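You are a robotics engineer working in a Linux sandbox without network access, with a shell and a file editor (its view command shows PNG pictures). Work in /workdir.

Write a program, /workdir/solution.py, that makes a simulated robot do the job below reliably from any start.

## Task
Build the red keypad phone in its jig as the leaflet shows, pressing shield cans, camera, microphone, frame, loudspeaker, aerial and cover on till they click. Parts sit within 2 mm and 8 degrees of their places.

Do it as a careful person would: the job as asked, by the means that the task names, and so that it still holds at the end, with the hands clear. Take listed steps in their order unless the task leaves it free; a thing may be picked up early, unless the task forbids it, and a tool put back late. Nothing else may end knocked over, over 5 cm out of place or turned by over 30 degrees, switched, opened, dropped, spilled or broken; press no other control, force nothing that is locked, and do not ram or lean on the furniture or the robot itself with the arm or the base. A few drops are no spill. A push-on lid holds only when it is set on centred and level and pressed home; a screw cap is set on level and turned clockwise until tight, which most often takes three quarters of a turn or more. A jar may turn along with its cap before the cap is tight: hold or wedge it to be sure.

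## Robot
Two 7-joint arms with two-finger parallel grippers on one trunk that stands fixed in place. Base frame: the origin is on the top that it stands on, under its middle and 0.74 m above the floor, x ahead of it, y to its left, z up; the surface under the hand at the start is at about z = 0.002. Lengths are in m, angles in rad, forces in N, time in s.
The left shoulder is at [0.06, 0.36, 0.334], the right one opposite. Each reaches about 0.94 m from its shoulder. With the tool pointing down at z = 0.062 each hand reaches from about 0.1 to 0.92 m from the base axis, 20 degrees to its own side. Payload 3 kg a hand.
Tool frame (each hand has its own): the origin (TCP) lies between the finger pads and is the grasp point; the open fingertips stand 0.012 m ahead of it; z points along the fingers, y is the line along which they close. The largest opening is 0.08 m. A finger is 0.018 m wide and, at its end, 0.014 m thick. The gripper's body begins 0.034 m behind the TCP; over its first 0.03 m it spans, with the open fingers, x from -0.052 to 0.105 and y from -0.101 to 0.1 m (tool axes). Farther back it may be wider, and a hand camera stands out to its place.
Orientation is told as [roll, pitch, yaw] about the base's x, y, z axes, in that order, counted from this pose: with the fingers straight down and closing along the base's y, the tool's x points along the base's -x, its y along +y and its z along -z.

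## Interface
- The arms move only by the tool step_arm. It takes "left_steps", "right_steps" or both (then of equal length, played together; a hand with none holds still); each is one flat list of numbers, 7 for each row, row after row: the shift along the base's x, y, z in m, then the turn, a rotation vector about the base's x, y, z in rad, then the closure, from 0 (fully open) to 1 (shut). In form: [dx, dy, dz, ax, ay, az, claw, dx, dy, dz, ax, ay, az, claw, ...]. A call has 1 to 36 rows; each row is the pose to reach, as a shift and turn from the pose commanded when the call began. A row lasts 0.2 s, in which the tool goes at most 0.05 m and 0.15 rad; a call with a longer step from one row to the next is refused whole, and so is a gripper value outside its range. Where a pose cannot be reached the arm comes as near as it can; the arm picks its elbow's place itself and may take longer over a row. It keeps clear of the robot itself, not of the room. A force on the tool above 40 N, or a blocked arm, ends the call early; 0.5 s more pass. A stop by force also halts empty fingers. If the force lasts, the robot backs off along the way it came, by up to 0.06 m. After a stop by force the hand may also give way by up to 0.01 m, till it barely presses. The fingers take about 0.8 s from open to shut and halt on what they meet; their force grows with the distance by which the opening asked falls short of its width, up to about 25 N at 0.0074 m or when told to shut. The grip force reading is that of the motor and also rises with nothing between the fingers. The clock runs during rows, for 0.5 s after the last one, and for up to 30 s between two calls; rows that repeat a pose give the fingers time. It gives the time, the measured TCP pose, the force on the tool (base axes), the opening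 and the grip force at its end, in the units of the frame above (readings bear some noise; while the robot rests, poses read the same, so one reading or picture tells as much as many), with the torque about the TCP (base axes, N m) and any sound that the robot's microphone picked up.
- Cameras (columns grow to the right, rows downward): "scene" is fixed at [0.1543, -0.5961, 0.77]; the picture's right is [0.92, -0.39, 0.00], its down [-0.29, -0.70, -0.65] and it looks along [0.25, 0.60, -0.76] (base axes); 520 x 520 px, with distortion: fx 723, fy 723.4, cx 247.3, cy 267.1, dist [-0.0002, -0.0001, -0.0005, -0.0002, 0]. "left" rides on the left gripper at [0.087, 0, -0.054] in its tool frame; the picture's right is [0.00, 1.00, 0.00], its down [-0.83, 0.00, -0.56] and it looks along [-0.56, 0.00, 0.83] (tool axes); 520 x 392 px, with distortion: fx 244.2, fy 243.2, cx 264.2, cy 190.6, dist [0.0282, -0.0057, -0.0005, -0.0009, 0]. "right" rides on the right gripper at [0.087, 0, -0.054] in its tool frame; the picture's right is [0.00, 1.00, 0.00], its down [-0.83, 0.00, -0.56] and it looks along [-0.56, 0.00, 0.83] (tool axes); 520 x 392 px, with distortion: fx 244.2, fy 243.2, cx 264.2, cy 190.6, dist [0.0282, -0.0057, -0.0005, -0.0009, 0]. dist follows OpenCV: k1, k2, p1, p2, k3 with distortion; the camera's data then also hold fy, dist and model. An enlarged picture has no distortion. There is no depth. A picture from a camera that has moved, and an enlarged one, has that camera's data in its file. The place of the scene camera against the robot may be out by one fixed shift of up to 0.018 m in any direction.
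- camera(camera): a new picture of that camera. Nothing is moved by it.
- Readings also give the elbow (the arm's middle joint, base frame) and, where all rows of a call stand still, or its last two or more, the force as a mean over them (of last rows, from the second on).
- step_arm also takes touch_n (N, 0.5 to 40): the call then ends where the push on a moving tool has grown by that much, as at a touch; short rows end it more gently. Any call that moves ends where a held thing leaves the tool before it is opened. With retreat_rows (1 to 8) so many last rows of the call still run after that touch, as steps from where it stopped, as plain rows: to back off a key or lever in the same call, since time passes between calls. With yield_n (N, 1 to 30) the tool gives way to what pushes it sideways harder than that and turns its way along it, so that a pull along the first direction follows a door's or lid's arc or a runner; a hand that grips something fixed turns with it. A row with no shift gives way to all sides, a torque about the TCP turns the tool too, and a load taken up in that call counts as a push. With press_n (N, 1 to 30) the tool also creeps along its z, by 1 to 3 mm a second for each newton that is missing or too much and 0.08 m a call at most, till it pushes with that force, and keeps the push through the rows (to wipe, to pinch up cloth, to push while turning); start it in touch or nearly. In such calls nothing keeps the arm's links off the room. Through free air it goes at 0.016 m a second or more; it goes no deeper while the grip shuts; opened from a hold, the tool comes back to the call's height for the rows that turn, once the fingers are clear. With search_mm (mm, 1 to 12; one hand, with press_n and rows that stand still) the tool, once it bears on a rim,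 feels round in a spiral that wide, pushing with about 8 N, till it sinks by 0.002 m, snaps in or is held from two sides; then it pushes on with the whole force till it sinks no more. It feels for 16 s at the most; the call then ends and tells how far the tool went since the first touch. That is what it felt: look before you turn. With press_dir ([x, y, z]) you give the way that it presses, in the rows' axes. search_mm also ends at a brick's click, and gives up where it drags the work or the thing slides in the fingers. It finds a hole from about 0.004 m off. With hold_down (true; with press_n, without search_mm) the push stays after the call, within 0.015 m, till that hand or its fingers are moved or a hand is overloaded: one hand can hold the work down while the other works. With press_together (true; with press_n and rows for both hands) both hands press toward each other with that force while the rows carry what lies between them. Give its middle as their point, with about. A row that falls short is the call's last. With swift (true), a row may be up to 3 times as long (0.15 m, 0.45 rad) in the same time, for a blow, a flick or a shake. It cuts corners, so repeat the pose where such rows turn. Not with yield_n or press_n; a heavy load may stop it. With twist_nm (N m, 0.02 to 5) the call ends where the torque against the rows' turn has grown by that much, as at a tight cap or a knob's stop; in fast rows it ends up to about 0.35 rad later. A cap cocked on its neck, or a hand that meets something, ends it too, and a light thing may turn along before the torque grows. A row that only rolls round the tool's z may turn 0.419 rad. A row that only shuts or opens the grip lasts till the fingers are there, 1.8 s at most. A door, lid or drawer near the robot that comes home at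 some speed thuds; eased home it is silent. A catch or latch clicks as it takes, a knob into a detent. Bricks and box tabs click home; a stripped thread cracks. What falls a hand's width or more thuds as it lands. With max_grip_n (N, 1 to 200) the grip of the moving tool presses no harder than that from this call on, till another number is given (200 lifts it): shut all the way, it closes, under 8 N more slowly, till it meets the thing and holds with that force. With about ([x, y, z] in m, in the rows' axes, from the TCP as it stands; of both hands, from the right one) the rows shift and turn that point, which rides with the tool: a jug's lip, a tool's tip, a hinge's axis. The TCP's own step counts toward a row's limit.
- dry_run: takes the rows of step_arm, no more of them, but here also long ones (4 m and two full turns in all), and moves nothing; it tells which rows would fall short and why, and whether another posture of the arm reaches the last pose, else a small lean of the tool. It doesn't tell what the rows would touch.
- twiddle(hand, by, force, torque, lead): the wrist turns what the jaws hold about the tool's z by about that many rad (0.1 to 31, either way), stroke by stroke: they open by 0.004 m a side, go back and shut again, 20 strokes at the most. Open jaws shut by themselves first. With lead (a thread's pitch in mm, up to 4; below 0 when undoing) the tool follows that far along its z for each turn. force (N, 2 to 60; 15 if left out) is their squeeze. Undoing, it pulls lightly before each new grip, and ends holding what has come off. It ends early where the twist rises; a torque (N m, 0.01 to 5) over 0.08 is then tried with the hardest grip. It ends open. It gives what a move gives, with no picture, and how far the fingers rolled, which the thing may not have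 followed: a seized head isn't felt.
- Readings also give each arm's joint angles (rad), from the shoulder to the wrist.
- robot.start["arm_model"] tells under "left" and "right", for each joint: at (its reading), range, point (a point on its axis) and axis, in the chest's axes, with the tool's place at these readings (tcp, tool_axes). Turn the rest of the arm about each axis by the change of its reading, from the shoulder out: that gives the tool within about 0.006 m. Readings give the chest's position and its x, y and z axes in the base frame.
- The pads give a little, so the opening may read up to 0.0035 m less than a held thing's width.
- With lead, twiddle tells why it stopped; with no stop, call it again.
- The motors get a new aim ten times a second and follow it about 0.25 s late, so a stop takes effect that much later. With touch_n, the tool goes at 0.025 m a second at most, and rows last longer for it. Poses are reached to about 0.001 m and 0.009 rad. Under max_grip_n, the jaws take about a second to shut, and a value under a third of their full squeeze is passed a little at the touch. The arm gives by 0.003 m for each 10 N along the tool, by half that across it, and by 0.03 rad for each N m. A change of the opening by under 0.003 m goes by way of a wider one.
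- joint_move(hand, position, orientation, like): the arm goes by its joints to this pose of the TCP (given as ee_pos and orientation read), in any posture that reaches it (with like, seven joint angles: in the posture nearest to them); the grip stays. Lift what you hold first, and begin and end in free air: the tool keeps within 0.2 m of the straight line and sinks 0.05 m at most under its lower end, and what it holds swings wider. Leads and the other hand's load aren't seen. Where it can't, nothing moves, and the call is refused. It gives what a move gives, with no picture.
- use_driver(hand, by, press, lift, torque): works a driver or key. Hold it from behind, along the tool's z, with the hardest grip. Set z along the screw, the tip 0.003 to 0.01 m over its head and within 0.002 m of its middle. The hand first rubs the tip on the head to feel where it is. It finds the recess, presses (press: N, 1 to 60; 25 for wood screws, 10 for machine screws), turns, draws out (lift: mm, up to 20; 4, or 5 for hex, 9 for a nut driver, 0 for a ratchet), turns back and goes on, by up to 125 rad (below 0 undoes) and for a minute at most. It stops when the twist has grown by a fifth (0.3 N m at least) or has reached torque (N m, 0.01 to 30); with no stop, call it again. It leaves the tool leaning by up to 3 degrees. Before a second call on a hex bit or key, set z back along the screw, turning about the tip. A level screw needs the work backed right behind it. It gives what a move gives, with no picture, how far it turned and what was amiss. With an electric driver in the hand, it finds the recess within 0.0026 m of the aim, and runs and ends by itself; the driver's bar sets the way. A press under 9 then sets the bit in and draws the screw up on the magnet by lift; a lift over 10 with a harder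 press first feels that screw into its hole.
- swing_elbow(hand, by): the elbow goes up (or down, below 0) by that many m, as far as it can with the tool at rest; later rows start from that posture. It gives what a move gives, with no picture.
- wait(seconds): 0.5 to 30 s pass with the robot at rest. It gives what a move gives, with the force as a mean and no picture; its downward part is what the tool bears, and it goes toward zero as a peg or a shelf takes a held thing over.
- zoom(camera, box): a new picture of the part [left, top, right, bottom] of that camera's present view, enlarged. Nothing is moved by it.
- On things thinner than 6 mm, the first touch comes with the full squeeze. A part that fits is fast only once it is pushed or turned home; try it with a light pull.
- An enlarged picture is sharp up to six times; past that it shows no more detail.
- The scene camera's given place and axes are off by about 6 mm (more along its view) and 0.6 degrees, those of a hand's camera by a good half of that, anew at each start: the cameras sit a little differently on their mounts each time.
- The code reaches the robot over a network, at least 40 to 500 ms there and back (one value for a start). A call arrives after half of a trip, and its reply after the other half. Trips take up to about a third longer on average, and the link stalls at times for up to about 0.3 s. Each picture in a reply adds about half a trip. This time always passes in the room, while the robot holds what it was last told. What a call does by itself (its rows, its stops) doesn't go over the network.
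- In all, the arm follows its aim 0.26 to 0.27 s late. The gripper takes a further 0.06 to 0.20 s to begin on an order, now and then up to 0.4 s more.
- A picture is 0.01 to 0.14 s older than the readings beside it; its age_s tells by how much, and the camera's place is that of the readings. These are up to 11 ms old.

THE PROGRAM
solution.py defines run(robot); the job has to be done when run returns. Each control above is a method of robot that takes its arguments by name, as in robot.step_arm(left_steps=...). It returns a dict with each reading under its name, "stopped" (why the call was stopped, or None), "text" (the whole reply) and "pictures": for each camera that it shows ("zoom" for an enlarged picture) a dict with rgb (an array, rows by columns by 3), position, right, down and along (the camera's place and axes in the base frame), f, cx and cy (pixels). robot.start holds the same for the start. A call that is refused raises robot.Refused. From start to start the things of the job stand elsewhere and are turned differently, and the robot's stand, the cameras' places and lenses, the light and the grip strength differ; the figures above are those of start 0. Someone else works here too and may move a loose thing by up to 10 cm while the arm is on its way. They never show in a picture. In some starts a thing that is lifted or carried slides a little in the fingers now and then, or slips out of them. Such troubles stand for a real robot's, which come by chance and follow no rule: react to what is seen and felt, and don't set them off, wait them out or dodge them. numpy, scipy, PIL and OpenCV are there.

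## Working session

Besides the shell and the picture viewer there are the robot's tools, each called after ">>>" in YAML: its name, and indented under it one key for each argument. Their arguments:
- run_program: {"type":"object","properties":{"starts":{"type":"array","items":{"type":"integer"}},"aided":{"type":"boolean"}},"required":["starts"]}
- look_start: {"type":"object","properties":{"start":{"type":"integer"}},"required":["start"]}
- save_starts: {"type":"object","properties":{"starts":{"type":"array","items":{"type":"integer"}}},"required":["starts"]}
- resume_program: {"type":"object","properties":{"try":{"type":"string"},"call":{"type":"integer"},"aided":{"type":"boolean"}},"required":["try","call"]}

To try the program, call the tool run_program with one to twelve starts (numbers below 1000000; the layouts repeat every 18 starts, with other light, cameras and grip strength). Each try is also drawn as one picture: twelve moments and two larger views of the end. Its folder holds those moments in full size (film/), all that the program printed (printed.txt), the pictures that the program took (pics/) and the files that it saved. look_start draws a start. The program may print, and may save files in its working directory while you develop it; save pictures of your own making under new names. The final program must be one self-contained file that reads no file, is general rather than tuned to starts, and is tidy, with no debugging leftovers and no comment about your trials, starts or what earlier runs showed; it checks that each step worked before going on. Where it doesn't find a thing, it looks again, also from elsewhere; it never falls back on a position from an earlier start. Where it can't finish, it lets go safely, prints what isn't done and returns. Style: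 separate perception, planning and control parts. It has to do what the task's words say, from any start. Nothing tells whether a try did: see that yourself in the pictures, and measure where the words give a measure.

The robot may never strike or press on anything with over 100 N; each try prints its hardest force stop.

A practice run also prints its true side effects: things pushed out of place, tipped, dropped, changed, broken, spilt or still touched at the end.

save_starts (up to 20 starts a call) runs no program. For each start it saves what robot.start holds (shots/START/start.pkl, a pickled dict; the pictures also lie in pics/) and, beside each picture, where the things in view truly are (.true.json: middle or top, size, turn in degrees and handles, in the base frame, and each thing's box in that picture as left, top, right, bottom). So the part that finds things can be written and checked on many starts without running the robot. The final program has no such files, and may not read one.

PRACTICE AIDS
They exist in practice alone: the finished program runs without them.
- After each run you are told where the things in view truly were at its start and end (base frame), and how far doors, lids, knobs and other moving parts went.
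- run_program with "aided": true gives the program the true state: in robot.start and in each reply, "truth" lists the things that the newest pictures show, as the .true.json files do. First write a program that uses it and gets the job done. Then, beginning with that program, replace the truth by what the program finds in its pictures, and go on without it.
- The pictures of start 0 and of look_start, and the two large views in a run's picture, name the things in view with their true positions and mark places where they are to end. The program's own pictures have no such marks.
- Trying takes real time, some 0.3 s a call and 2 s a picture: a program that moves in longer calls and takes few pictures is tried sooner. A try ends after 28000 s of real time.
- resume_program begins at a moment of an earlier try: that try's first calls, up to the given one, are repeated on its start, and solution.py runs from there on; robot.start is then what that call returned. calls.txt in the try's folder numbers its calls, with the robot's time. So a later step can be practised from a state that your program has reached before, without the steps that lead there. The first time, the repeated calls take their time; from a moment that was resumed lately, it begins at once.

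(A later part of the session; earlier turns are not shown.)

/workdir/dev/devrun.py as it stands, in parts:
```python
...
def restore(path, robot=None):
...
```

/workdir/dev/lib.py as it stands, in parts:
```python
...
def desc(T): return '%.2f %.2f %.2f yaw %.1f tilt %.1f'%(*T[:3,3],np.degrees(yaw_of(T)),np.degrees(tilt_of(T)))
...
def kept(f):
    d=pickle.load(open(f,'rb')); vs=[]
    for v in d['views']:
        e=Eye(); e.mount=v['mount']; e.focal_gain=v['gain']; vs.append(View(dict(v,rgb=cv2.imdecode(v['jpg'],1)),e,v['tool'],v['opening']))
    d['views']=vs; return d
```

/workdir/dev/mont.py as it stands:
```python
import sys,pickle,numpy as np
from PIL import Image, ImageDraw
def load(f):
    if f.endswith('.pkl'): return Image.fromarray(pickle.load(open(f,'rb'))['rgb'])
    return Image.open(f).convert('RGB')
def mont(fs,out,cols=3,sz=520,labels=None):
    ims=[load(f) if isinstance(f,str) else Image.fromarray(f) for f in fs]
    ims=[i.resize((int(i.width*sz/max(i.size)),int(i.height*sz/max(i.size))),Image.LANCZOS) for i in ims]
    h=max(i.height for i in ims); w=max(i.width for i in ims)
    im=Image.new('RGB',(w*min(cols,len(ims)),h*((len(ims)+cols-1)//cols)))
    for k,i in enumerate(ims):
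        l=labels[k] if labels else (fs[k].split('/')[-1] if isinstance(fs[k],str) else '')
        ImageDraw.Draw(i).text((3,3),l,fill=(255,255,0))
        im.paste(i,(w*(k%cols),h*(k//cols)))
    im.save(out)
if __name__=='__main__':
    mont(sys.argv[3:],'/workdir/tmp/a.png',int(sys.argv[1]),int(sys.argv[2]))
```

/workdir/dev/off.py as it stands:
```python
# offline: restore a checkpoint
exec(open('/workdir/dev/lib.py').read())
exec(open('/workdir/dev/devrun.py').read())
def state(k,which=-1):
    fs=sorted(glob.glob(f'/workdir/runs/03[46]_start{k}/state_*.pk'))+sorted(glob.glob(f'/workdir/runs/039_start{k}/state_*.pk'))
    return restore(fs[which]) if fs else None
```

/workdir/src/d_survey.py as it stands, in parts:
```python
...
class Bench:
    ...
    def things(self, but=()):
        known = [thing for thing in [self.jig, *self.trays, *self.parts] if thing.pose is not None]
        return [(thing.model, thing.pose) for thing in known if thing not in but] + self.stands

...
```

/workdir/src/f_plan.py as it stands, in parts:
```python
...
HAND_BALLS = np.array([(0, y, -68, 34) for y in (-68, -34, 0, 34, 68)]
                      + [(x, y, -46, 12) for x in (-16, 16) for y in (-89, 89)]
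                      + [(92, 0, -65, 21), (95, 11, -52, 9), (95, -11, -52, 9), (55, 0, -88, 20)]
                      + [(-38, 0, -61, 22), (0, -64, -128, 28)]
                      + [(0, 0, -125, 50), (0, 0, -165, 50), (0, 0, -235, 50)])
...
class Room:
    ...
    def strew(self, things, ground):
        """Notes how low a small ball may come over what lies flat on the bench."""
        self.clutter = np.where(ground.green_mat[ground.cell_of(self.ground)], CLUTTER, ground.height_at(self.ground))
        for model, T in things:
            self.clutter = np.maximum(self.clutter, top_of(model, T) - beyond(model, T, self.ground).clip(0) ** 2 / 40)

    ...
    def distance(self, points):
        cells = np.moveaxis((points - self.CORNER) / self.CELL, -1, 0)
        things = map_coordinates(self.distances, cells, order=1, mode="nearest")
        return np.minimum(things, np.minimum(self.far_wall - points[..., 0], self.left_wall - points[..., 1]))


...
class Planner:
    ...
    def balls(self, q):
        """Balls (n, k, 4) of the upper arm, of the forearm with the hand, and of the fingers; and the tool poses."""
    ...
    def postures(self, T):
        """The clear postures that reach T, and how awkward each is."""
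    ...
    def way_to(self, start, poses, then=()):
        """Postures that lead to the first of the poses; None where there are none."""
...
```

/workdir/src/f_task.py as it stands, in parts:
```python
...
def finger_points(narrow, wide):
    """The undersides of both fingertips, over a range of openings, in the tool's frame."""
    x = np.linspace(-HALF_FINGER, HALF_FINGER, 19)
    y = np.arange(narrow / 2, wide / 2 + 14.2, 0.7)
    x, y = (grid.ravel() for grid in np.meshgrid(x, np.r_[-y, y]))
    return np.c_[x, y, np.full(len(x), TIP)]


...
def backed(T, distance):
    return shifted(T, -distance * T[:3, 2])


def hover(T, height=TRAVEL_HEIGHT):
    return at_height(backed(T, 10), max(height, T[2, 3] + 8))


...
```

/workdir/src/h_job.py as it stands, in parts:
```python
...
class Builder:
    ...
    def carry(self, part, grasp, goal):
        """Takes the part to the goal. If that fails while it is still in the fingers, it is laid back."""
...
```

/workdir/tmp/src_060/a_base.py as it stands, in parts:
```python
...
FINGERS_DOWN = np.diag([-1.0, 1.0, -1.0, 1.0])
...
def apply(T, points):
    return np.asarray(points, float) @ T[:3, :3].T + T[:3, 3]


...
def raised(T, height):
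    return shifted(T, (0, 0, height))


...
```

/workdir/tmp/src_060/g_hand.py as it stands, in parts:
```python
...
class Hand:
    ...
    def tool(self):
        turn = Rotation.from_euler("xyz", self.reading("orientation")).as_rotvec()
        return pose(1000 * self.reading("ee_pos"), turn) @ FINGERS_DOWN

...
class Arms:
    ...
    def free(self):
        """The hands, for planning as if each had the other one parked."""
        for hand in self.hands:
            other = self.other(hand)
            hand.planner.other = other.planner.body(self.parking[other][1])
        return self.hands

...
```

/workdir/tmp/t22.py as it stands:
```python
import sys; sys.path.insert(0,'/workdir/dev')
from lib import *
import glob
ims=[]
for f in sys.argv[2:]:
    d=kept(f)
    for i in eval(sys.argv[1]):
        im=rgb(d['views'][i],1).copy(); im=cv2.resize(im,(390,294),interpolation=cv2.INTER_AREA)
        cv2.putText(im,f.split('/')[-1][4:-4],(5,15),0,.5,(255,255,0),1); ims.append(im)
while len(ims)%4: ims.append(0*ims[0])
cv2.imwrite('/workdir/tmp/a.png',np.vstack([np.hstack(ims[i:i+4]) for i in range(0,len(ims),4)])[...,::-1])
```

View /workdir/runs/062_start9/film.png

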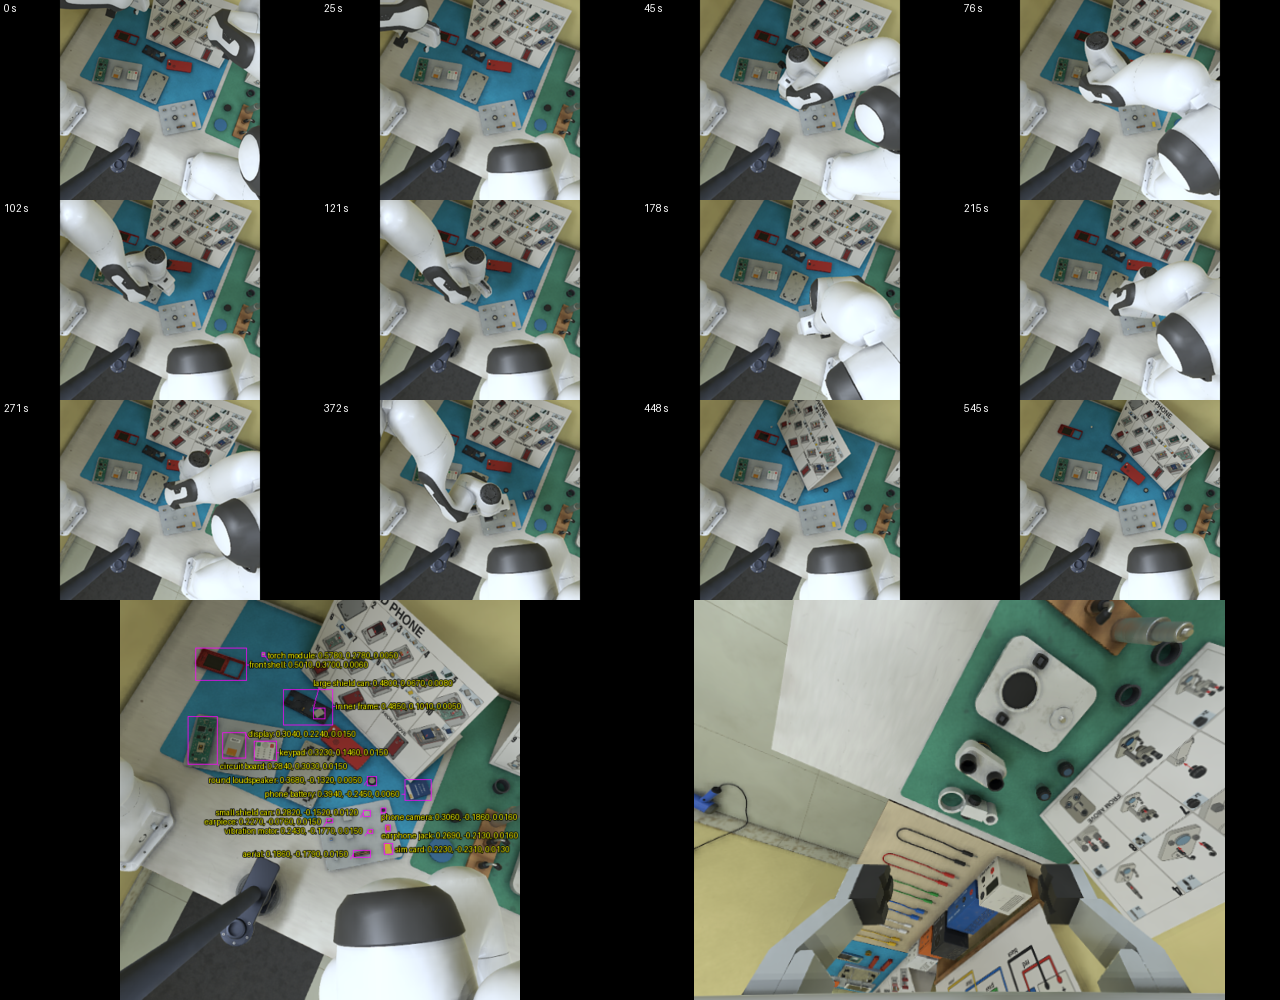

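```bash
cd /workdir && awk '$2>395 && $2<480' runs/062_start9/calls.txt | cut -c1-200; cat src/f_plan.py
```

```text
226 398.3 s joint_move
227 400.6 s joint_move
228 402.1 s joint_move
229 403.6 s joint_move
230 405.3 s joint_move
231 406.8 s joint_move
232 408.2 s joint_move
233 410.0 s joint_move
234 411.3 s joint_move
235 412.3 s joint_move
236 412.5 s zoom
237 413.6 s joint_move
238 414.6 s joint_move
239 414.8 s zoom
240 416.5 s step_arm
241 417.5 s joint_move
242 422.2 s joint_move
243 423.6 s joint_move
244 423.8 s camera
245 425.2 s wait
246 425.4 s zoom
247 425.8 s zoom
248 427.5 s joint_move
249 428.7 s wait
250 428.9 s zoom
251 431.1 s joint_move
252 434.2 s joint_move
253 435.5 s wait
254 435.7 s zoom
255 436.3 s zoom
256 437.6 s joint_move
257 438.9 s joint_move
258 440.1 s wait
259 440.3 s zoom
260 448.2 s joint_move
261 449.5 s joint_move
262 450.8 s wait
263 451.0 s zoom
264 451.6 s zoom
265 453.5 s joint_move
266 454.7 s joint_move
267 456.0 s wait
268 456.2 s zoom
269 462.7 s joint_move
270 463.9 s wait
271 464.2 s zoom
272 464.5 s zoom
273 464.9 s zoom
274 465.2 s zoom
275 465.6 s zoom
276 471.6 s joint_move
277 472.8 s wait
278 473.0 s zoom
279 475.2 s joint_move
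280 476.5 s wait
281 476.7 s zoom
282 479.8 s camera
# ======================================================================================
# Planning: keeping clear. Arms are balls; all clearances are counted beyond a margin.
# ======================================================================================

TIP = 12.3  # from the TCP to the fingertips
TRAVEL_HEIGHT = 55.0  # of the TCP: the fingertips then clear all that lies flat on the bench
ROOM_MARGIN, SELF_MARGIN = 3.0, 18.0
UPRIGHT_FOREARM = 240.0  # about this far from the shoulder
CLUTTER = 17.0  # the height of things that lie about
HAND_BALLS = np.array([(0, y, -68, 34) for y in (-68, -34, 0, 34, 68)]
                      + [(x, y, -46, 12) for x in (-16, 16) for y in (-89, 89)]
                      + [(92, 0, -65, 21), (95, 11, -52, 9), (95, -11, -52, 9), (55, 0, -88, 20)]
                      + [(-38, 0, -61, 22), (0, -64, -128, 28)]
                      + [(0, 0, -125, 50), (0, 0, -165, 50), (0, 0, -235, 50)])
FINGER_BALLS = np.array([(0, y, z, r) for y in (-44, 0, 44) for z, r in ((-24, 16), (0, 11))])
FINGER_CORNERS = np.array([(x, y, TIP) for x in (-9, 9) for y in (-54, 54)])
NOBODY = np.array([[[0, 0, 1e4, 0]]])


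class Room:
    """The walls, and a height map of what stands tall on the bench."""

    CELL = 5.0
    CORNER = np.array([50.0, -800.0, 0.0])
    SHAPE = (150, 360, 76)

    def __init__(self):
        self.ground = np.moveaxis(np.indices(self.SHAPE[:2]), 0, -1) * self.CELL + self.CORNER[:2]
        self.far_wall = self.left_wall = self.heights = self.distances = None
        self.clutter = np.full(self.SHAPE[:2], CLUTTER)

    def furnish(self, far_wall, left_wall, heights):
        self.far_wall, self.left_wall, self.heights = far_wall, left_wall, heights
        free = np.arange(self.SHAPE[2]) * self.CELL >= heights[..., None]
        self.distances = (distance_transform_edt(free).astype(np.float32) - 0.5) * self.CELL

    def strew(self, things, ground):
        """Notes how low a small ball may come over what lies flat on the bench."""
        self.clutter = np.where(ground.green_mat[ground.cell_of(self.ground)], CLUTTER, ground.height_at(self.ground))
        for model, T in things:
            self.clutter = np.maximum(self.clutter, top_of(model, T) - beyond(model, T, self.ground).clip(0) ** 2 / 40)

    def over_clutter(self, points):
        cells = np.moveaxis((points - self.CORNER)[..., :2] / self.CELL, -1, 0)
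        return points[..., 2] - map_coordinates(self.clutter, cells, order=0, mode="nearest")

    def distance(self, points):
        cells = np.moveaxis((points - self.CORNER) / self.CELL, -1, 0)
        things = map_coordinates(self.distances, cells, order=1, mode="nearest")
        return np.minimum(things, np.minimum(self.far_wall - points[..., 0], self.left_wall - points[..., 1]))


def gaps(a, b):
    """Least distance between two sets of balls (n, k, 4), for each of the n postures."""
    apart = np.linalg.norm(a[:, :, None, :3] - b[:, None, :, :3], axis=-1)
    return (apart - a[:, :, None, 3] - b[:, None, :, 3]).min((1, 2))


def track(first, last, bow, long_way):
    """Tool poses from the first to the last. The line's middle is shifted by the bow; the turn may go the long way round."""
    start, end = (levelled_tool(T) for T in (first, last))
    turn, line = wrap(yaw_of(end @ FINGERS_DOWN) - yaw_of(start @ FINGERS_DOWN)), (end - start)[:3, 3]
    turn -= 2 * np.pi * np.sign(turn) * long_way
    slopes = inverse(start) @ first, inverse(end) @ last
    steps = (np.linalg.norm(line) + 2 * np.linalg.norm(bow)) / 40 + abs(turn) / 0.3 + tilt_of(inverse(slopes[0]) @ slopes[1]) / 0.15
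    for share in np.linspace(0, 1, int(steps) + 2):
        yield moved(start, np.r_[share * line + np.sin(np.pi * share) * bow, share * turn * UP]) @ between(*slopes, share)


class Planner:
    """Chooses postures for one arm, and ways between them."""

    def __init__(self, kinematics, room, mast, scene_camera):
        self.kinematics, self.room = kinematics, room
        x, y, top = kinematics.shoulder
        self.stand = np.array([(x, y, top - depth, 80 if depth >= 200 else 58) for depth in range(0, 330, 40)]
                              + [(*mast[:2], z, 30) for z in range(20, 700, 35)] + [(mast[0] + 50, mast[1], 50, 35)]
                              + [(*scene_camera, 50)])[None]
        self.other = NOBODY
        self.load, self.floor = np.zeros((0, 4)), TRAVEL_HEIGHT
        self.refused = np.full((1, 7), 9.0)  # postures that the robot would not take
        self.missed = []  # tool poses to which the arm did not get
        self.visited = []  # postures that it has come through, the latest first
        self.random = np.random.default_rng(0)

    def carry(self, points=(), floor=TRAVEL_HEIGHT):
        """Takes account of a load, given by points in the tool's frame, and of the height that it needs of the TCP."""
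        self.load, self.floor = np.array([(*point, 5) for point in points]).reshape(-1, 4), floor

    def shun(self, q):
        self.refused = np.vstack([self.refused, q])

    def is_open(self, points):
        """Whether nothing tall stands at the points."""
        balls = np.c_[points, np.zeros(len(points))][None]
        return self.room.distance(points).min() > 0 and gaps(balls, self.stand).min() > 0

    def balls(self, q):
        """Balls (n, k, 4) of the upper arm, of the forearm with the hand, and of the fingers; and the tool poses."""
        points, axes, tools = self.kinematics.forward(q)
        shoulder, upper, elbow, wrist = (points[:, i] for i in (1, 2, 3, 4))

        def ball(centre, radius):
            return np.c_[centre, np.full(len(centre), radius)]

        def carried(local):
            centres = np.einsum("nij,kj->nki", tools[:, :3, :3], local[:, :3]) + tools[:, None, :3, 3]
            return np.dstack([centres, np.tile(local[:, 3], (len(tools), 1))])

        inner = [ball(joint + side * axes[:, i], 62) for joint, i in ((shoulder, 1), (elbow, 3)) for side in (-60, 60)]
        inner += [ball(shoulder + share * (upper - shoulder), 62) for share in (0.4, 0.7)]
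        outer = [ball(wrist + share * (elbow - wrist), 60) for share in (0, 0.55, 0.75)]
        outer += [ball(wrist + share * (elbow - wrist) - 72 * axes[:, 5], 52) for share in (0, 0.25)]
        outer = np.concatenate([np.stack(outer, 1), carried(HAND_BALLS)], axis=1)
        return np.stack(inner, 1), outer, carried(np.vstack([FINGER_BALLS, self.load])), tools

    def body(self, q):
        """The balls that the other arm keeps clear of; it gives the shoulder's housings a wide berth."""
        points, axes, _ = self.kinematics.forward(q)
        housings = [[(*points[0, 1] + side * axes[0, 1] + 30 * UP, 88) for side in (-80, 80)]]
        return np.concatenate([*self.balls(q)[:3], self.stand[:, :9], housings], axis=1) + [0, 0, 0, 10]

    def clearance(self, q):
        """Clearances (n, 2) from the room and from the robot itself, and the tool poses."""
        inner, outer, fingers, tools = self.balls(q)
        whole = np.concatenate([inner, outer, fingers], axis=1)
        room = (self.room.distance(whole[..., :3]) - np.where(whole[..., 3] > 40, 1.15, 1) * whole[..., 3]).min(1)
        room = np.minimum(room, (self.room.over_clutter(outer[..., :3]) - outer[..., 3]).min(1))
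        hand = np.concatenate([outer[:, 5:], fingers], axis=1)
        own = [gaps(whole[:, 6:], self.stand), gaps(hand, inner[:, [0, 1, 4, 5]]) + 15,
               gaps(inner[:, 2:], self.stand[:, 9:]), gaps(whole, self.other),
               SELF_MARGIN + 100 * (np.abs(np.atleast_2d(q)[:, None] - self.refused).max(-1).min(1) - 0.2)]
        return np.c_[room - ROOM_MARGIN, np.min(own, axis=0) - SELF_MARGIN], tools

    def postures(self, T):
        """The clear postures that reach T, and how awkward each is."""
        q = self.kinematics.postures(T)
        joint_room = self.kinematics.joint_room(q)
        q, joint_room = q[joint_room > 0.03], joint_room[joint_room > 0.03]
        if not len(q):
            return q, np.zeros(0)
        clear = self.clearance(q)[0]
        snug = (clear - [0, 12]).min(1)
        elbow = self.kinematics.forward(q)[0][:, 3] - self.kinematics.shoulder
        outward = unit((T[:3, 3] - self.kinematics.shoulder) * [1, 1, 0])
        cost = (np.abs(np.cross(outward, elbow)[:, 2]) / 100 + np.maximum(60 - elbow[:, 2], 0) / 50
                + 4 * np.maximum(1 - joint_room / 0.25, 0) ** 2 + 4 * np.maximum(1 - snug / 35, 0) ** 2 + np.maximum(-snug, 0) / 3
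                + 0.5 * np.abs(q[:, 4]) + np.maximum(np.abs(q[:, 2]) - 0.8, 0))
        cost += sum(12 for missed in self.missed if np.all(np.abs(missed - T) < [0.15, 0.15, 0.15, 10]))
        return q[clear.min(1) > 0], cost[clear.min(1) > 0]

    def rate(self, poses, then=()):
        """Postures for the first pose from which the others follow by short moves, and the cost of each.

        The cost includes that of the poses to which a load then goes, best without the wrist turning over.
        """
        q, cost = self.postures(poses[-1])
        for T in poses[-2::-1]:
            if not len(q):
                break
            before, own = self.postures(T)
            step = np.abs(before[:, None] - q).max(-1)
            onward = np.where(step < 0.45, cost + 3 * step, np.inf).min(1)
            q, cost = before[onward < np.inf], ((own + onward) / 2)[onward < np.inf]
        if len(q) and len(then):
            later, own = self.rate(then)
            cost = cost + (own + 2.5 * np.maximum(np.abs(q[:, None, 4] - later[:, 4]) - 1.2, 0)).min(1, initial=np.inf)
        return q, cost

    def effort(self, poses, then=()):
        return self.rate(poses, then)[1].min(initial=np.inf)

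    def is_free(self, start, goal, berth):
        """Whether turning the joints evenly keeps clear, stays high, and keeps near the straight line.

        Away from its ends, the way gives the room a berth.
        """
        turn = np.abs(goal - start).max()
        shares = np.linspace(0, 1, int(turn / 0.025) + 3)[:, None]
        clear, tools = self.clearance(start + shares * (goal - start))
        path = tools[:, :3, 3]
        lowest = path[:, 2] + (tools[:, 2, :3] @ (self.load[:, :3] if len(self.load) else FINGER_CORNERS).T).min(1)
        off_line = np.linalg.norm(path - path[0] - shares * (path[-1] - path[0]), axis=1)
        wanted = np.minimum(clear[0] + 2 * berth * turn * shares, clear[-1] + 2 * berth * turn * (1 - shares))
        return (np.all(clear > np.minimum(wanted, berth) - 1) and off_line.max() < 150
                and path[:, 2].min() > min(path[[0, -1], 2]) - 40 and lowest.min() > min(*lowest[[0, -1]], TRAVEL_HEIGHT - TIP) - 2.5
                and (-tools[:, 2, 2]).min() > min(-tools[0, 2, 2], -tools[-1, 2, 2], 0.8) - 0.1)

    def is_even(self, start, goal):
        """Whether turning the joints evenly keeps the tool's height and slope."""
        shares = np.linspace(0, 1, 7)[:, None]
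        levels = self.kinematics.forward(start + shares * (goal - start))[2][:, 2]
        return np.all(np.abs(levels - levels[0] - shares * (levels[-1] - levels[0])) < [0.03, 0.03, 0.03, 7])

    def waypoints(self, start, goal, spread, count):
        """Clear postures scattered round the way between two others, with the fingers down."""
        found = []
        for share in self.random.uniform(-0.2, 1.2, count).clip(0, 1):
            middle = start + share * (goal - start)
            first, there, last = self.kinematics.forward([start, middle, goal])[2]
            spot = first[:3, 3] + share * (last[:3, 3] - first[:3, 3]) + self.random.normal(0, spread, 3) * [1, 1, 0]
            height = max(spot[2], self.floor + 4) + abs(self.random.normal(0, 1.5 * spread))
            yaw = yaw_of(there @ FINGERS_DOWN) + self.random.normal(0, spread / 100)
            q, cost = self.postures(tool_down(*spot[:2], height, yaw))
            if len(q):
                found += [q[np.argmin(np.linalg.norm(q - near, axis=1) + 0.15 * cost)] for near in (start, middle, goal)]
        return np.unique(np.reshape(found, (-1, 7)), axis=0)

    def route(self, start, goal, berth, spread, count):
        """The shortest free chain of postures to the goal, over scattered waypoints; None where there is none."""
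        nodes = np.vstack([start, goal, *self.visited[:count // 2], self.waypoints(start, goal, spread, count)])
        lengths = np.linalg.norm((nodes[:, None] - nodes) * [1, 1, 1, 1, 1, 1, 0.5], axis=-1)
        lengths = 0.4 + lengths + 0.1 * lengths**2
        free = set()
        for _ in range(4 * count + 1):
            total, onward = dijkstra(lengths, indices=1, return_predecessors=True)
            if np.isinf(total[0]):
                return None
            chain = [0]
            while chain[-1] != 1:
                chain.append(onward[chain[-1]])
            for a, b in zip(chain, chain[1:]):
                if (a, b) not in free and not self.is_free(nodes[a], nodes[b], berth):
                    lengths[a, b] = lengths[b, a] = np.inf
                    break
                free.add((a, b))
            else:
                return list(nodes[chain[1:]])
        return None

    def even_route(self, start, goals, cost, roundabout):
        """A way to the best of the goals on which a load stays low and level; None where there is none.

        A roundabout one may pass where the forearm stands upright, as only there can the wrist turn over.
        """
        first, last = self.kinematics.forward([start, goals[0]])[2]
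        middle = ((first + last)[:3, 3] / 2 - self.kinematics.shoulder) * [1, 1, 0]
        bows = [share * unit(middle) - middle for share in (UPRIGHT_FOREARM - 30, UPRIGHT_FOREARM + 20)] + [60 * unit(middle)]
        detours = itertools.product([np.zeros(3), *bows], (False, True)) if roundabout else [(np.zeros(3), False)]
        found = [self.postures(T) for detour in detours for T in track(first, last, *detour)]
        nodes = np.vstack([start, goals, *(q for q, _ in found)])
        awkward = np.concatenate([[0], cost, *(own for _, own in found)])
        tree = cKDTree(nodes)
        steps = tree.sparse_distance_matrix(tree, 0.38, output_type="coo_matrix")
        steps.data = (steps.data + 0.01) * (1 + np.minimum(awkward[steps.col], 12) / 4)
        total, before = dijkstra(steps, indices=0, return_predecessors=True)
        total = total[1:len(goals) + 1] + 1.5 * cost
        if np.isinf(total.min()):
            return None
        chain = [1 + total.argmin()]
        while chain[-1]:
            chain.append(before[chain[-1]])
        way = [nodes[chain.pop()]]
        while chain:
            onward = (i for i, q in enumerate(nodes[chain]) if self.is_even(way[-1], q)
                      and self.is_free(way[-1], q, 12 * (i < len(chain) - 2)))
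            i = next(onward, None)
            if i is None:
                return None
            way.append(nodes[chain[i]])
            del chain[i:]
        return way[1:]

    def way_to(self, start, poses, then=()):
        """Postures that lead to the first of the poses; None where there are none."""
        goals, cost = self.rate(poses, then)
        if len(self.load) and len(goals):
            for roundabout in (False, True):
                way = self.even_route(start, goals, cost, roundabout)
                log("    low", way and len(way), "floor %.0f" % self.floor)
                if way:
                    return way
        cost = cost + 0.6 * np.linalg.norm(goals - start, axis=1)
        for _ in range(4):
            if not np.isfinite(cost).any():
                break
            goal = goals[cost.argmin()]
            for search in ((20, 0, 0), (20, 25, 8), (20, 70, 25), (10, 25, 10), (0, 100, 70)):
                way = self.route(start, goal, *search)
                if way:
                    return way
            cost[np.abs(goals - goal).max(1) < 0.3] = np.inf
        return None
```

View /workdir/runs/062_start9/film/10_448s.png

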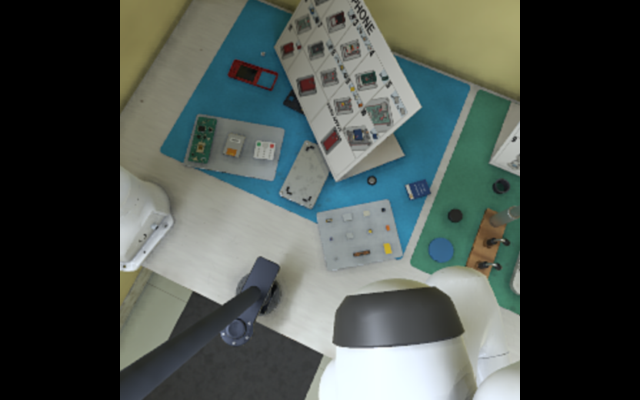

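```bash
cd /workdir && cat > tmp/t27.py <<'EOF'
exec(open('dev/off.py').read())
b=restore('runs/062_start9/state_0250.pk')
H=b.room.heights
im=cv2.applyColorMap(np.uint8(H/275*255),cv2.COLORMAP_JET); im=cv2.resize(im,None,fx=4,fy=4,interpolation=cv2.INTER_NEAREST)
def px(p): return (int((p[1]+800)/5*4),int((p[0]-50)/5*4))
for f in ['014_back_torch','015_found_torch','017_found_torch','018_found_torch']:
    d=kept(f'runs/062_start9/{f}.pkl')
    for v in d['views']:
        print(f,desc(v.tool@FINGERS_DOWN)); 
        for c,r in zip(apply(v.tool,HAND_BALLS[:,:3]),HAND_BALLS[:,3]): cv2.circle(im,px(c),int(r*.8),(255,255,255),1)
cv2.imwrite('tmp/b.png',im[:, 400:1200][::-1,::-1])
print(b.room.far_wall,b.room.left_wall)
EOF
python tmp/t27.py; python tmp/t22.py "[0,1,2]" runs/062_start9/014_back_torch.pkl; cp tmp/a.png tmp/c.png;  python tmp/t22.py "[0,1]" runs/062_start9/01[578]_found_torch.pkl; ls runs/062_start9/pics | tail -5
```

```text
014_back_torch 591.97 310.67 153.04 yaw 99.3 tilt 0.0
014_back_torch 574.87 267.88 63.36 yaw 70.9 tilt 0.0
014_back_torch 591.98 310.68 153.04 yaw 99.3 tilt 0.0
015_found_torch 631.42 219.44 152.89 yaw -52.2 tilt 0.0
015_found_torch 590.91 252.39 63.42 yaw -52.2 tilt 0.0
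017_found_torch 639.58 292.47 152.82 yaw 39.7 tilt 0.0
017_found_torch 533.41 238.97 63.27 yaw 10.9 tilt 0.0
018_found_torch 525.51 260.42 163.95 yaw -160.6 tilt 0.0
018_found_torch 590.45 276.85 74.41 yaw 170.9 tilt 0.0
741.0720689520591 543.6687689998588
353_zoom.png
354_zoom.json
354_zoom.png
357_zoom.json
357_zoom.png
```

View /workdir/tmp/b.png

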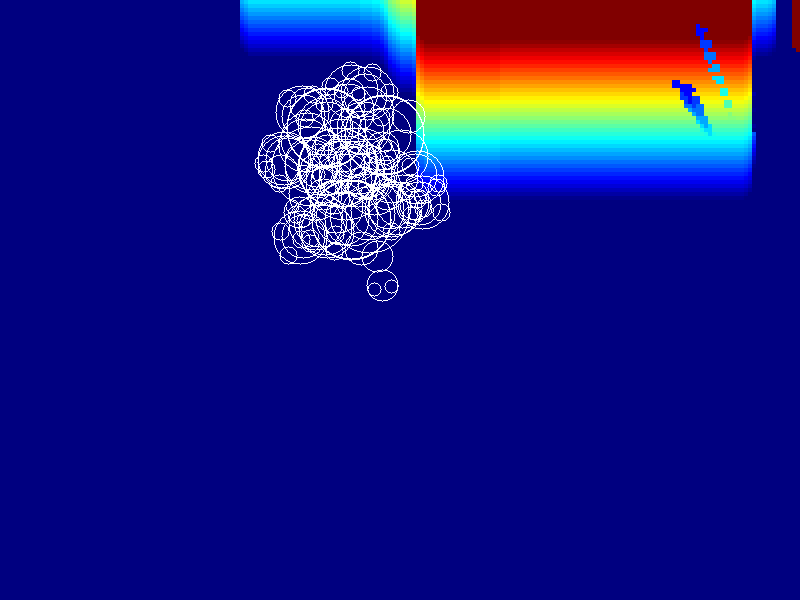

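View /workdir/tmp/a.png

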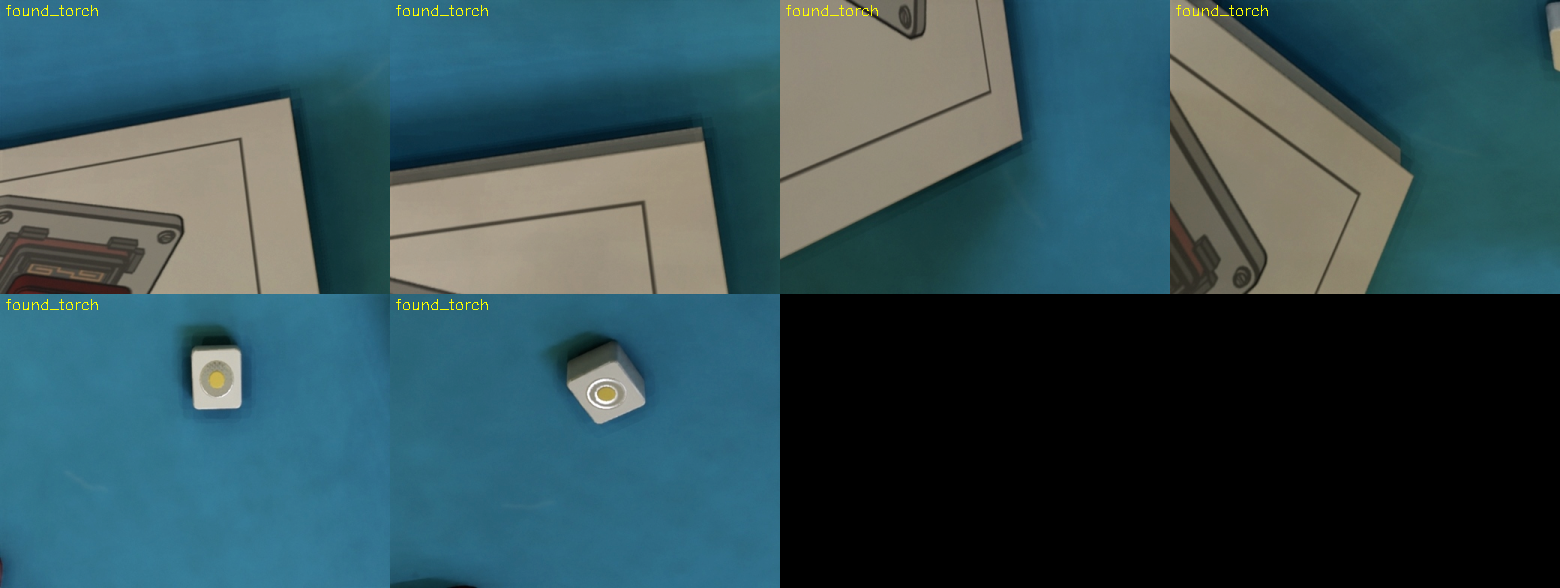

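View /workdir/tmp/c.png

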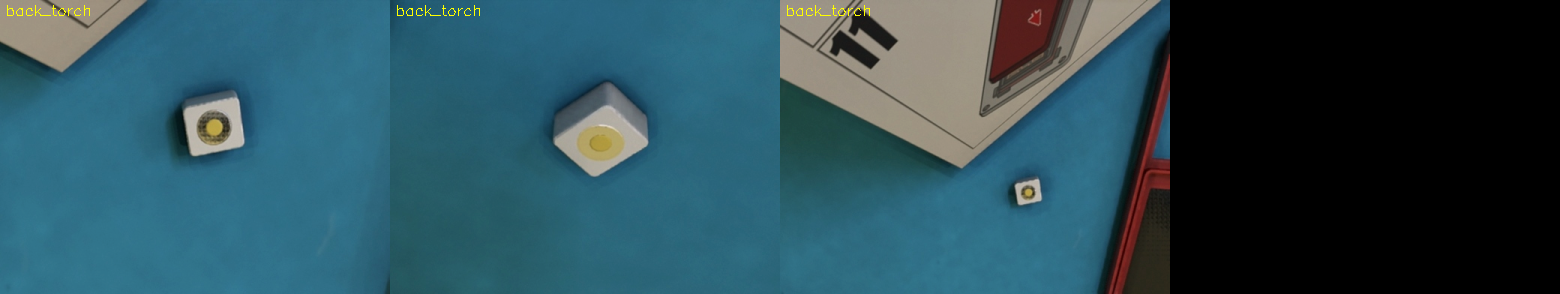

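```bash
cd /workdir && ls runs/062_start9/pics | grep -v json | tr '\n' ' ' | tail -c 1500; echo; python - <<'EOF'
import sys; sys.path.insert(0,'/workdir/dev')
from lib import *
for f in ['012_held_torch','013_held_torch']:
    d=kept(f'runs/062_start9/{f}.pkl'); print(np.round(d['views'][0].tool,2))
EOF
```

```text
ng 009_zoom.png 010_zoom.png 011_zoom.png 015_zoom.png 016_zoom.png 017_zoom.png 018_zoom.png 019_zoom.png 023_zoom.png 024_zoom.png 025_zoom.png 026_zoom.png 027_zoom.png 031_zoom.png 032_zoom.png 033_zoom.png 034_zoom.png 035_zoom.png 040_zoom.png 041_zoom.png 042_zoom.png 043_zoom.png 044_zoom.png 048_zoom.png 049_zoom.png 050_zoom.png 051_zoom.png 052_zoom.png 057_zoom.png 061_zoom.png 064_zoom.png 068_zoom.png 071_zoom.png 075_zoom.png 078_zoom.png 082_zoom.png 085_zoom.png 089_zoom.png 092_zoom.png 100_zoom.png 103_zoom.png 107_zoom.png 110_zoom.png 114_zoom.png 117_zoom.png 121_zoom.png 124_zoom.png 128_zoom.png 131_zoom.png 135_zoom.png 143_zoom.png 146_zoom.png 154_zoom.png 155_zoom.png 160_zoom.png 172_zoom.png 175_zoom.png 180_right.png 183_zoom.png 184_zoom.png 187_zoom.png 190_zoom.png 194_zoom.png 195_zoom.png 196_zoom.png 197_zoom.png 198_zoom.png 201_zoom.png 202_zoom.png 203_zoom.png 204_zoom.png 205_zoom.png 208_zoom.png 212_zoom.png 213_right.png 220_zoom.png 223_zoom.png 230_zoom.png 233_zoom.png 234_zoom.png 242_zoom.png 245_zoom.png 253_zoom.png 254_zoom.png 258_zoom.png 270_zoom.png 273_zoom.png 279_left.png 281_zoom.png 282_zoom.png 285_zoom.png 289_zoom.png 290_zoom.png 294_zoom.png 299_zoom.png 300_zoom.png 304_zoom.png 307_zoom.png 308_zoom.png 309_zoom.png 310_zoom.png 311_zoom.png 315_zoom.png 318_zoom.png 319_left.png 323_zoom.png 324_zoom.png 325_zoom.png 328_zoom.png 339_zoom.png 340_zoom.png 343_zoom.png 353_zoom.png 354_zoom.png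 357_zoom.png 
[[   0.69    0.61   -0.39  153.07]
 [   0.54   -0.79   -0.29 -125.7 ]
 [  -0.49   -0.     -0.87   38.63]
 [   0.      0.      0.      1.  ]]
[[  0.    -0.79   0.61 595.97]
 [ -0.    -0.61  -0.79 264.84]
 [  1.    -0.    -0.    72.32]
 [  0.     0.     0.     1.  ]]
```

```bash
cd /workdir && python - <<'EOF'
from PIL import Image
ims=[Image.open(f'runs/062_start9/pics/{n}.png').resize((520,392)) for n in ['270_zoom','273_zoom','279_left']]
W=Image.new('RGB',(1560,392))
for i,m in enumerate(ims): W.paste(m,(520*i,0))
W.save('tmp/a.png')
EOF
```

```text
(no output)
```

View /workdir/tmp/a.png

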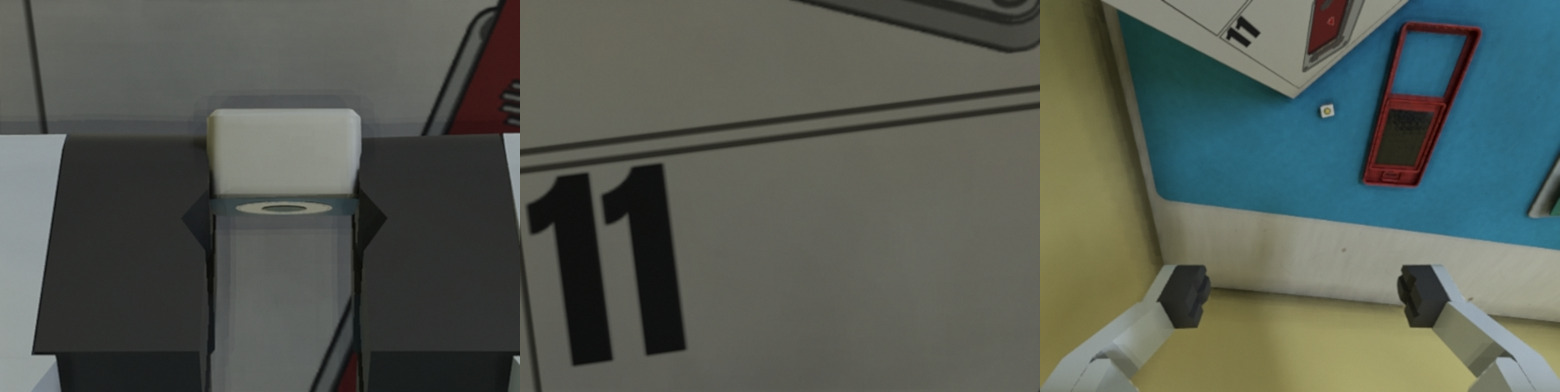

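```bash
cd /workdir && cat > tmp/t28.py <<'EOF'
exec(open('dev/off.py').read())
b=restore('runs/062_start9/state_0250.pk')
A=kept('runs/062_start9/012_held_torch.pkl')['views'][0].tool; B=kept('runs/062_start9/013_held_torch.pkl')['views'][0].tool
h=b.arms.free()[0]; P=h.planner
b.room.strew(b.bench.things(),b.bench.ground)
P.carry(finger_points(10,10)[::40],39)
rel=raised(B,-5)
q0,c0=P.postures(A)
for i in np.argsort(c0)[:3]:
    way=P.way_to(q0[i],[hover(rel,39),rel,hover(backed(rel,13))])
    print(np.round(q0[i],2),way and len(way))
    prev=q0[i]
    for q in way or []:
        qs=prev+np.linspace(0,1,20)[:,None]*(q-prev)
        inner,outer,fing,tools=P.balls(qs); W=np.concatenate([inner,outer,fing],1)
        d=b.room.distance(W[...,:3])-W[...,3]; k=np.unravel_index(d.argmin(),d.shape)
        print('  ',np.round(tools[-1,:3,3]),np.round(tools[-1,:3,2],2),'min %.0f ball'%d.min(),k[1],np.round(W[k]), np.round(q,2)); prev=q
EOF
python tmp/t28.py
```

```text
    low None floor 39
    low 10 floor 39
[ 1.21  0.45  0.14  2.35  1.28  0.42 -2.36] 10
   [213. -97.  42.] [-0.12 -0.26 -0.96] min 101 ball 1 [116. 381. 334.  62.] [ 1.25  0.42  0.09  2.43  1.13  0.16 -1.78]
   [260. -74.  45.] [-0.01 -0.12 -0.99] min 103 ball 1 [117. 379. 334.  62.] [ 1.26  0.39 -0.06  2.49  0.45  0.17 -0.84]
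   [294. -55.  48.] [-0.01  0.01 -1.  ] min 101 ball 1 [116. 380. 334.  62.] [ 1.22  0.39 -0.14  2.44  0.17  0.33 -0.37]
   [299.   7.  51.] [-0.12  0.14 -0.98] min 98 ball 1 [115. 383. 334.  62.] [ 1.17  0.32 -0.17  2.5   0.15  0.51 -0.05]
   [337.  43.  54.] [-0.32  0.17 -0.93] min 90 ball 1 [111. 391. 334.  62.] [ 1.02  0.36 -0.19  2.39  0.28  0.77  0.1 ]
   [415. 113.  61.] [-0.63 -0.23 -0.74] min 70 ball 28 [564. 168. 234.  50.] [ 0.71  0.49 -0.28  2.2   0.68  1.17  0.26]
   [473. 166.  66.] [-0.48 -0.7  -0.53] min 9 ball 16 [574. 156.  76.  12.] [ 0.5   0.58 -0.37  2.17  1.09  1.38  0.31]
   [512. 202.  69.] [-0.16 -0.92 -0.36] min 4 ball 16 [581. 171.  75.  12.] [ 0.39  0.63 -0.42  2.2   1.41  1.49  0.31]
   [577. 251.  74.] [ 0.45 -0.89 -0.09] min 28 ball 30 [568. 203.  70.  11.] [ 0.24  0.69 -0.37  2.3   2.    1.62  0.26]
   [590. 273.  75.] [ 0.61 -0.79 -0.  ] min 27 ball 9 [500. 465. 179.  52.] [ 0.32  0.74 -0.45  2.35  2.25  1.74  0.26]
    low None floor 39
    low 9 floor 39
[ 1.    0.47  0.35  2.36  1.17  0.34 -2.3 ] 9
   [213. -97.  42.] [-0.12 -0.26 -0.96] min 89 ball 1 [110. 393. 334.  62.] [ 1.14  0.42  0.19  2.44  1.06  0.13 -1.73]
   [260. -74.  45.] [-0.01 -0.12 -0.99] min 97 ball 1 [114. 385. 334.  62.] [ 1.16  0.39  0.02  2.5   0.31  0.15 -0.73]
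   [305. -48.  49.] [-0.02  0.05 -1.  ] min 98 ball 1 [115. 384. 334.  62.] [ 1.19  0.39 -0.14  2.42  0.13  0.39 -0.26]
   [337.  43.  54.] [-0.32  0.17 -0.93] min 90 ball 1 [111. 391. 334.  62.] [ 1.02  0.36 -0.19  2.39  0.28  0.77  0.1 ]
   [415. 113.  61.] [-0.63 -0.23 -0.74] min 70 ball 28 [564. 168. 234.  50.] [ 0.71  0.49 -0.28  2.2   0.68  1.17  0.26]
   [473. 166.  66.] [-0.48 -0.7  -0.53] min 9 ball 16 [574. 156.  76.  12.] [ 0.5   0.58 -0.37  2.17  1.09  1.38  0.31]
   [512. 202.  69.] [-0.16 -0.92 -0.36] min 4 ball 16 [581. 171.  75.  12.] [ 0.39  0.63 -0.42  2.2   1.41  1.49  0.31]
   [577. 251.  74.] [ 0.45 -0.89 -0.09] min 28 ball 30 [568. 203.  70.  11.] [ 0.24  0.69 -0.37  2.3   2.    1.62  0.26]
   [590. 273.  75.] [ 0.61 -0.79 -0.  ] min 27 ball 9 [500. 465. 179.  52.] [ 0.32  0.74 -0.45  2.35  2.25  1.74  0.26]
    low None floor 39
    low 10 floor 39
[ 0.86  0.5   0.49  2.37  1.08  0.28 -2.25] 10
   [213. -97.  42.] [-0.12 -0.26 -0.96] min 82 ball 1 [105. 399. 334.  62.] [ 1.    0.43  0.32  2.46  0.91  0.08 -1.62]
   [260. -74.  45.] [-0.01 -0.12 -0.99] min 89 ball 1 [110. 393. 334.  62.] [ 1.11  0.39  0.05  2.5   0.24  0.15 -0.68]
   [282. -61.  47.] [ 0.   -0.03 -1.  ] min 95 ball 1 [114. 387. 334.  62.] [ 1.16  0.38 -0.05  2.47  0.13  0.26 -0.42]
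   [316. -42.  49.] [-0.05  0.09 -1.  ] min 96 ball 1 [114. 386. 334.  62.] [ 1.12  0.39 -0.1   2.39  0.08  0.46 -0.16]
   [318.  25.  52.] [-0.21  0.17 -0.96] min 92 ball 1 [112. 389. 334.  62.] [ 1.06  0.34 -0.14  2.45  0.18  0.64  0.05]
   [386.  87.  58.] [-0.56 -0.02 -0.83] min 82 ball 1 [105. 400. 334.  62.] [ 0.85  0.45 -0.26  2.26  0.52  1.04  0.21]
   [473. 166.  66.] [-0.48 -0.7  -0.53] min 9 ball 16 [574. 156.  76.  12.] [ 0.5   0.58 -0.37  2.17  1.09  1.38  0.31]
   [512. 202.  69.] [-0.16 -0.92 -0.36] min 4 ball 16 [581. 171.  75.  12.] [ 0.39  0.63 -0.42  2.2   1.41  1.49  0.31]
   [577. 251.  74.] [ 0.45 -0.89 -0.09] min 28 ball 30 [568. 203.  70.  11.] [ 0.24  0.69 -0.37  2.3   2.    1.62  0.26]
   [590. 273.  75.] [ 0.61 -0.79 -0.  ] min 27 ball 9 [500. 465. 179.  52.] [ 0.32  0.74 -0.45  2.35  2.25  1.74  0.26]
```

```bash
cd /workdir && ls runs/062_start11 | head -20; cat > tmp/t29.py <<'EOF'
exec(open('dev/off.py').read())
b=restore('runs/062_start11/state_0951.pk')
import glob
fs=sorted(glob.glob('runs/062_start11/*held_vibration*'))
B=kept(fs[1])['views'][0].tool; print(np.round(B,2))
h=b.arms.free()[1]; P=h.planner
b.room.strew(b.bench.things(),b.bench.ground)
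q,c=P.postures(B); 
H=b.room.heights
im=cv2.applyColorMap(np.uint8(H/275*255),cv2.COLORMAP_JET); im=cv2.resize(im,None,fx=4,fy=4,interpolation=cv2.INTER_NEAREST)
def px(p): return (int((p[1]+800)/5*4),int((p[0]-50)/5*4))
if len(q):
    i=c.argmin(); W=np.concatenate(P.balls(q[i])[:3],1)[0]; print(np.round(np.c_[W,b.room.distance(W[:,:3])-W[:,3]]))
    for w in W: cv2.circle(im,px(w),int(w[3]*.8),(255,255,255),1)
cv2.imwrite('tmp/b.png',im[:, 0:900][::-1,::-1])
EOF
python tmp/t29.py; ls runs/062_start11/film
```

```text
001_calibration_right.pkl
002_calibration_left.pkl
003_found_vibration_motor.pkl
004_held_vibration_motor.pkl
005_held_vibration_motor.pkl
006_steep_vibration_motor.pkl
007_steep_vibration_motor.pkl
008_steep_vibration_motor.pkl
009_steep_vibration_motor.pkl
010_steep_vibration_motor.pkl
011_steep_vibration_motor.pkl
012_steep_vibration_motor.pkl
013_steep_vibration_motor.pkl
014_steep_vibration_motor.pkl
015_steep_vibration_motor.pkl
016_steep_vibration_motor.pkl
017_steep_vibration_motor.pkl
018_steep_vibration_motor.pkl
019_steep_vibration_motor.pkl
020_steep_vibration_motor.pkl
[[  -0.54   -0.04   -0.84  415.77]
 [  -0.01    1.     -0.04 -190.11]
 [   0.84   -0.01   -0.54   67.78]
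 [   0.      0.      0.      1.  ]]
00_0s.png
01_33s.png
02_86s.png
03_123s.png
04_241s.png
05_336s.png
06_513s.png
07_705s.png
08_867s.png
09_1017s.png
10_1252s.png
11_1407s.png
```

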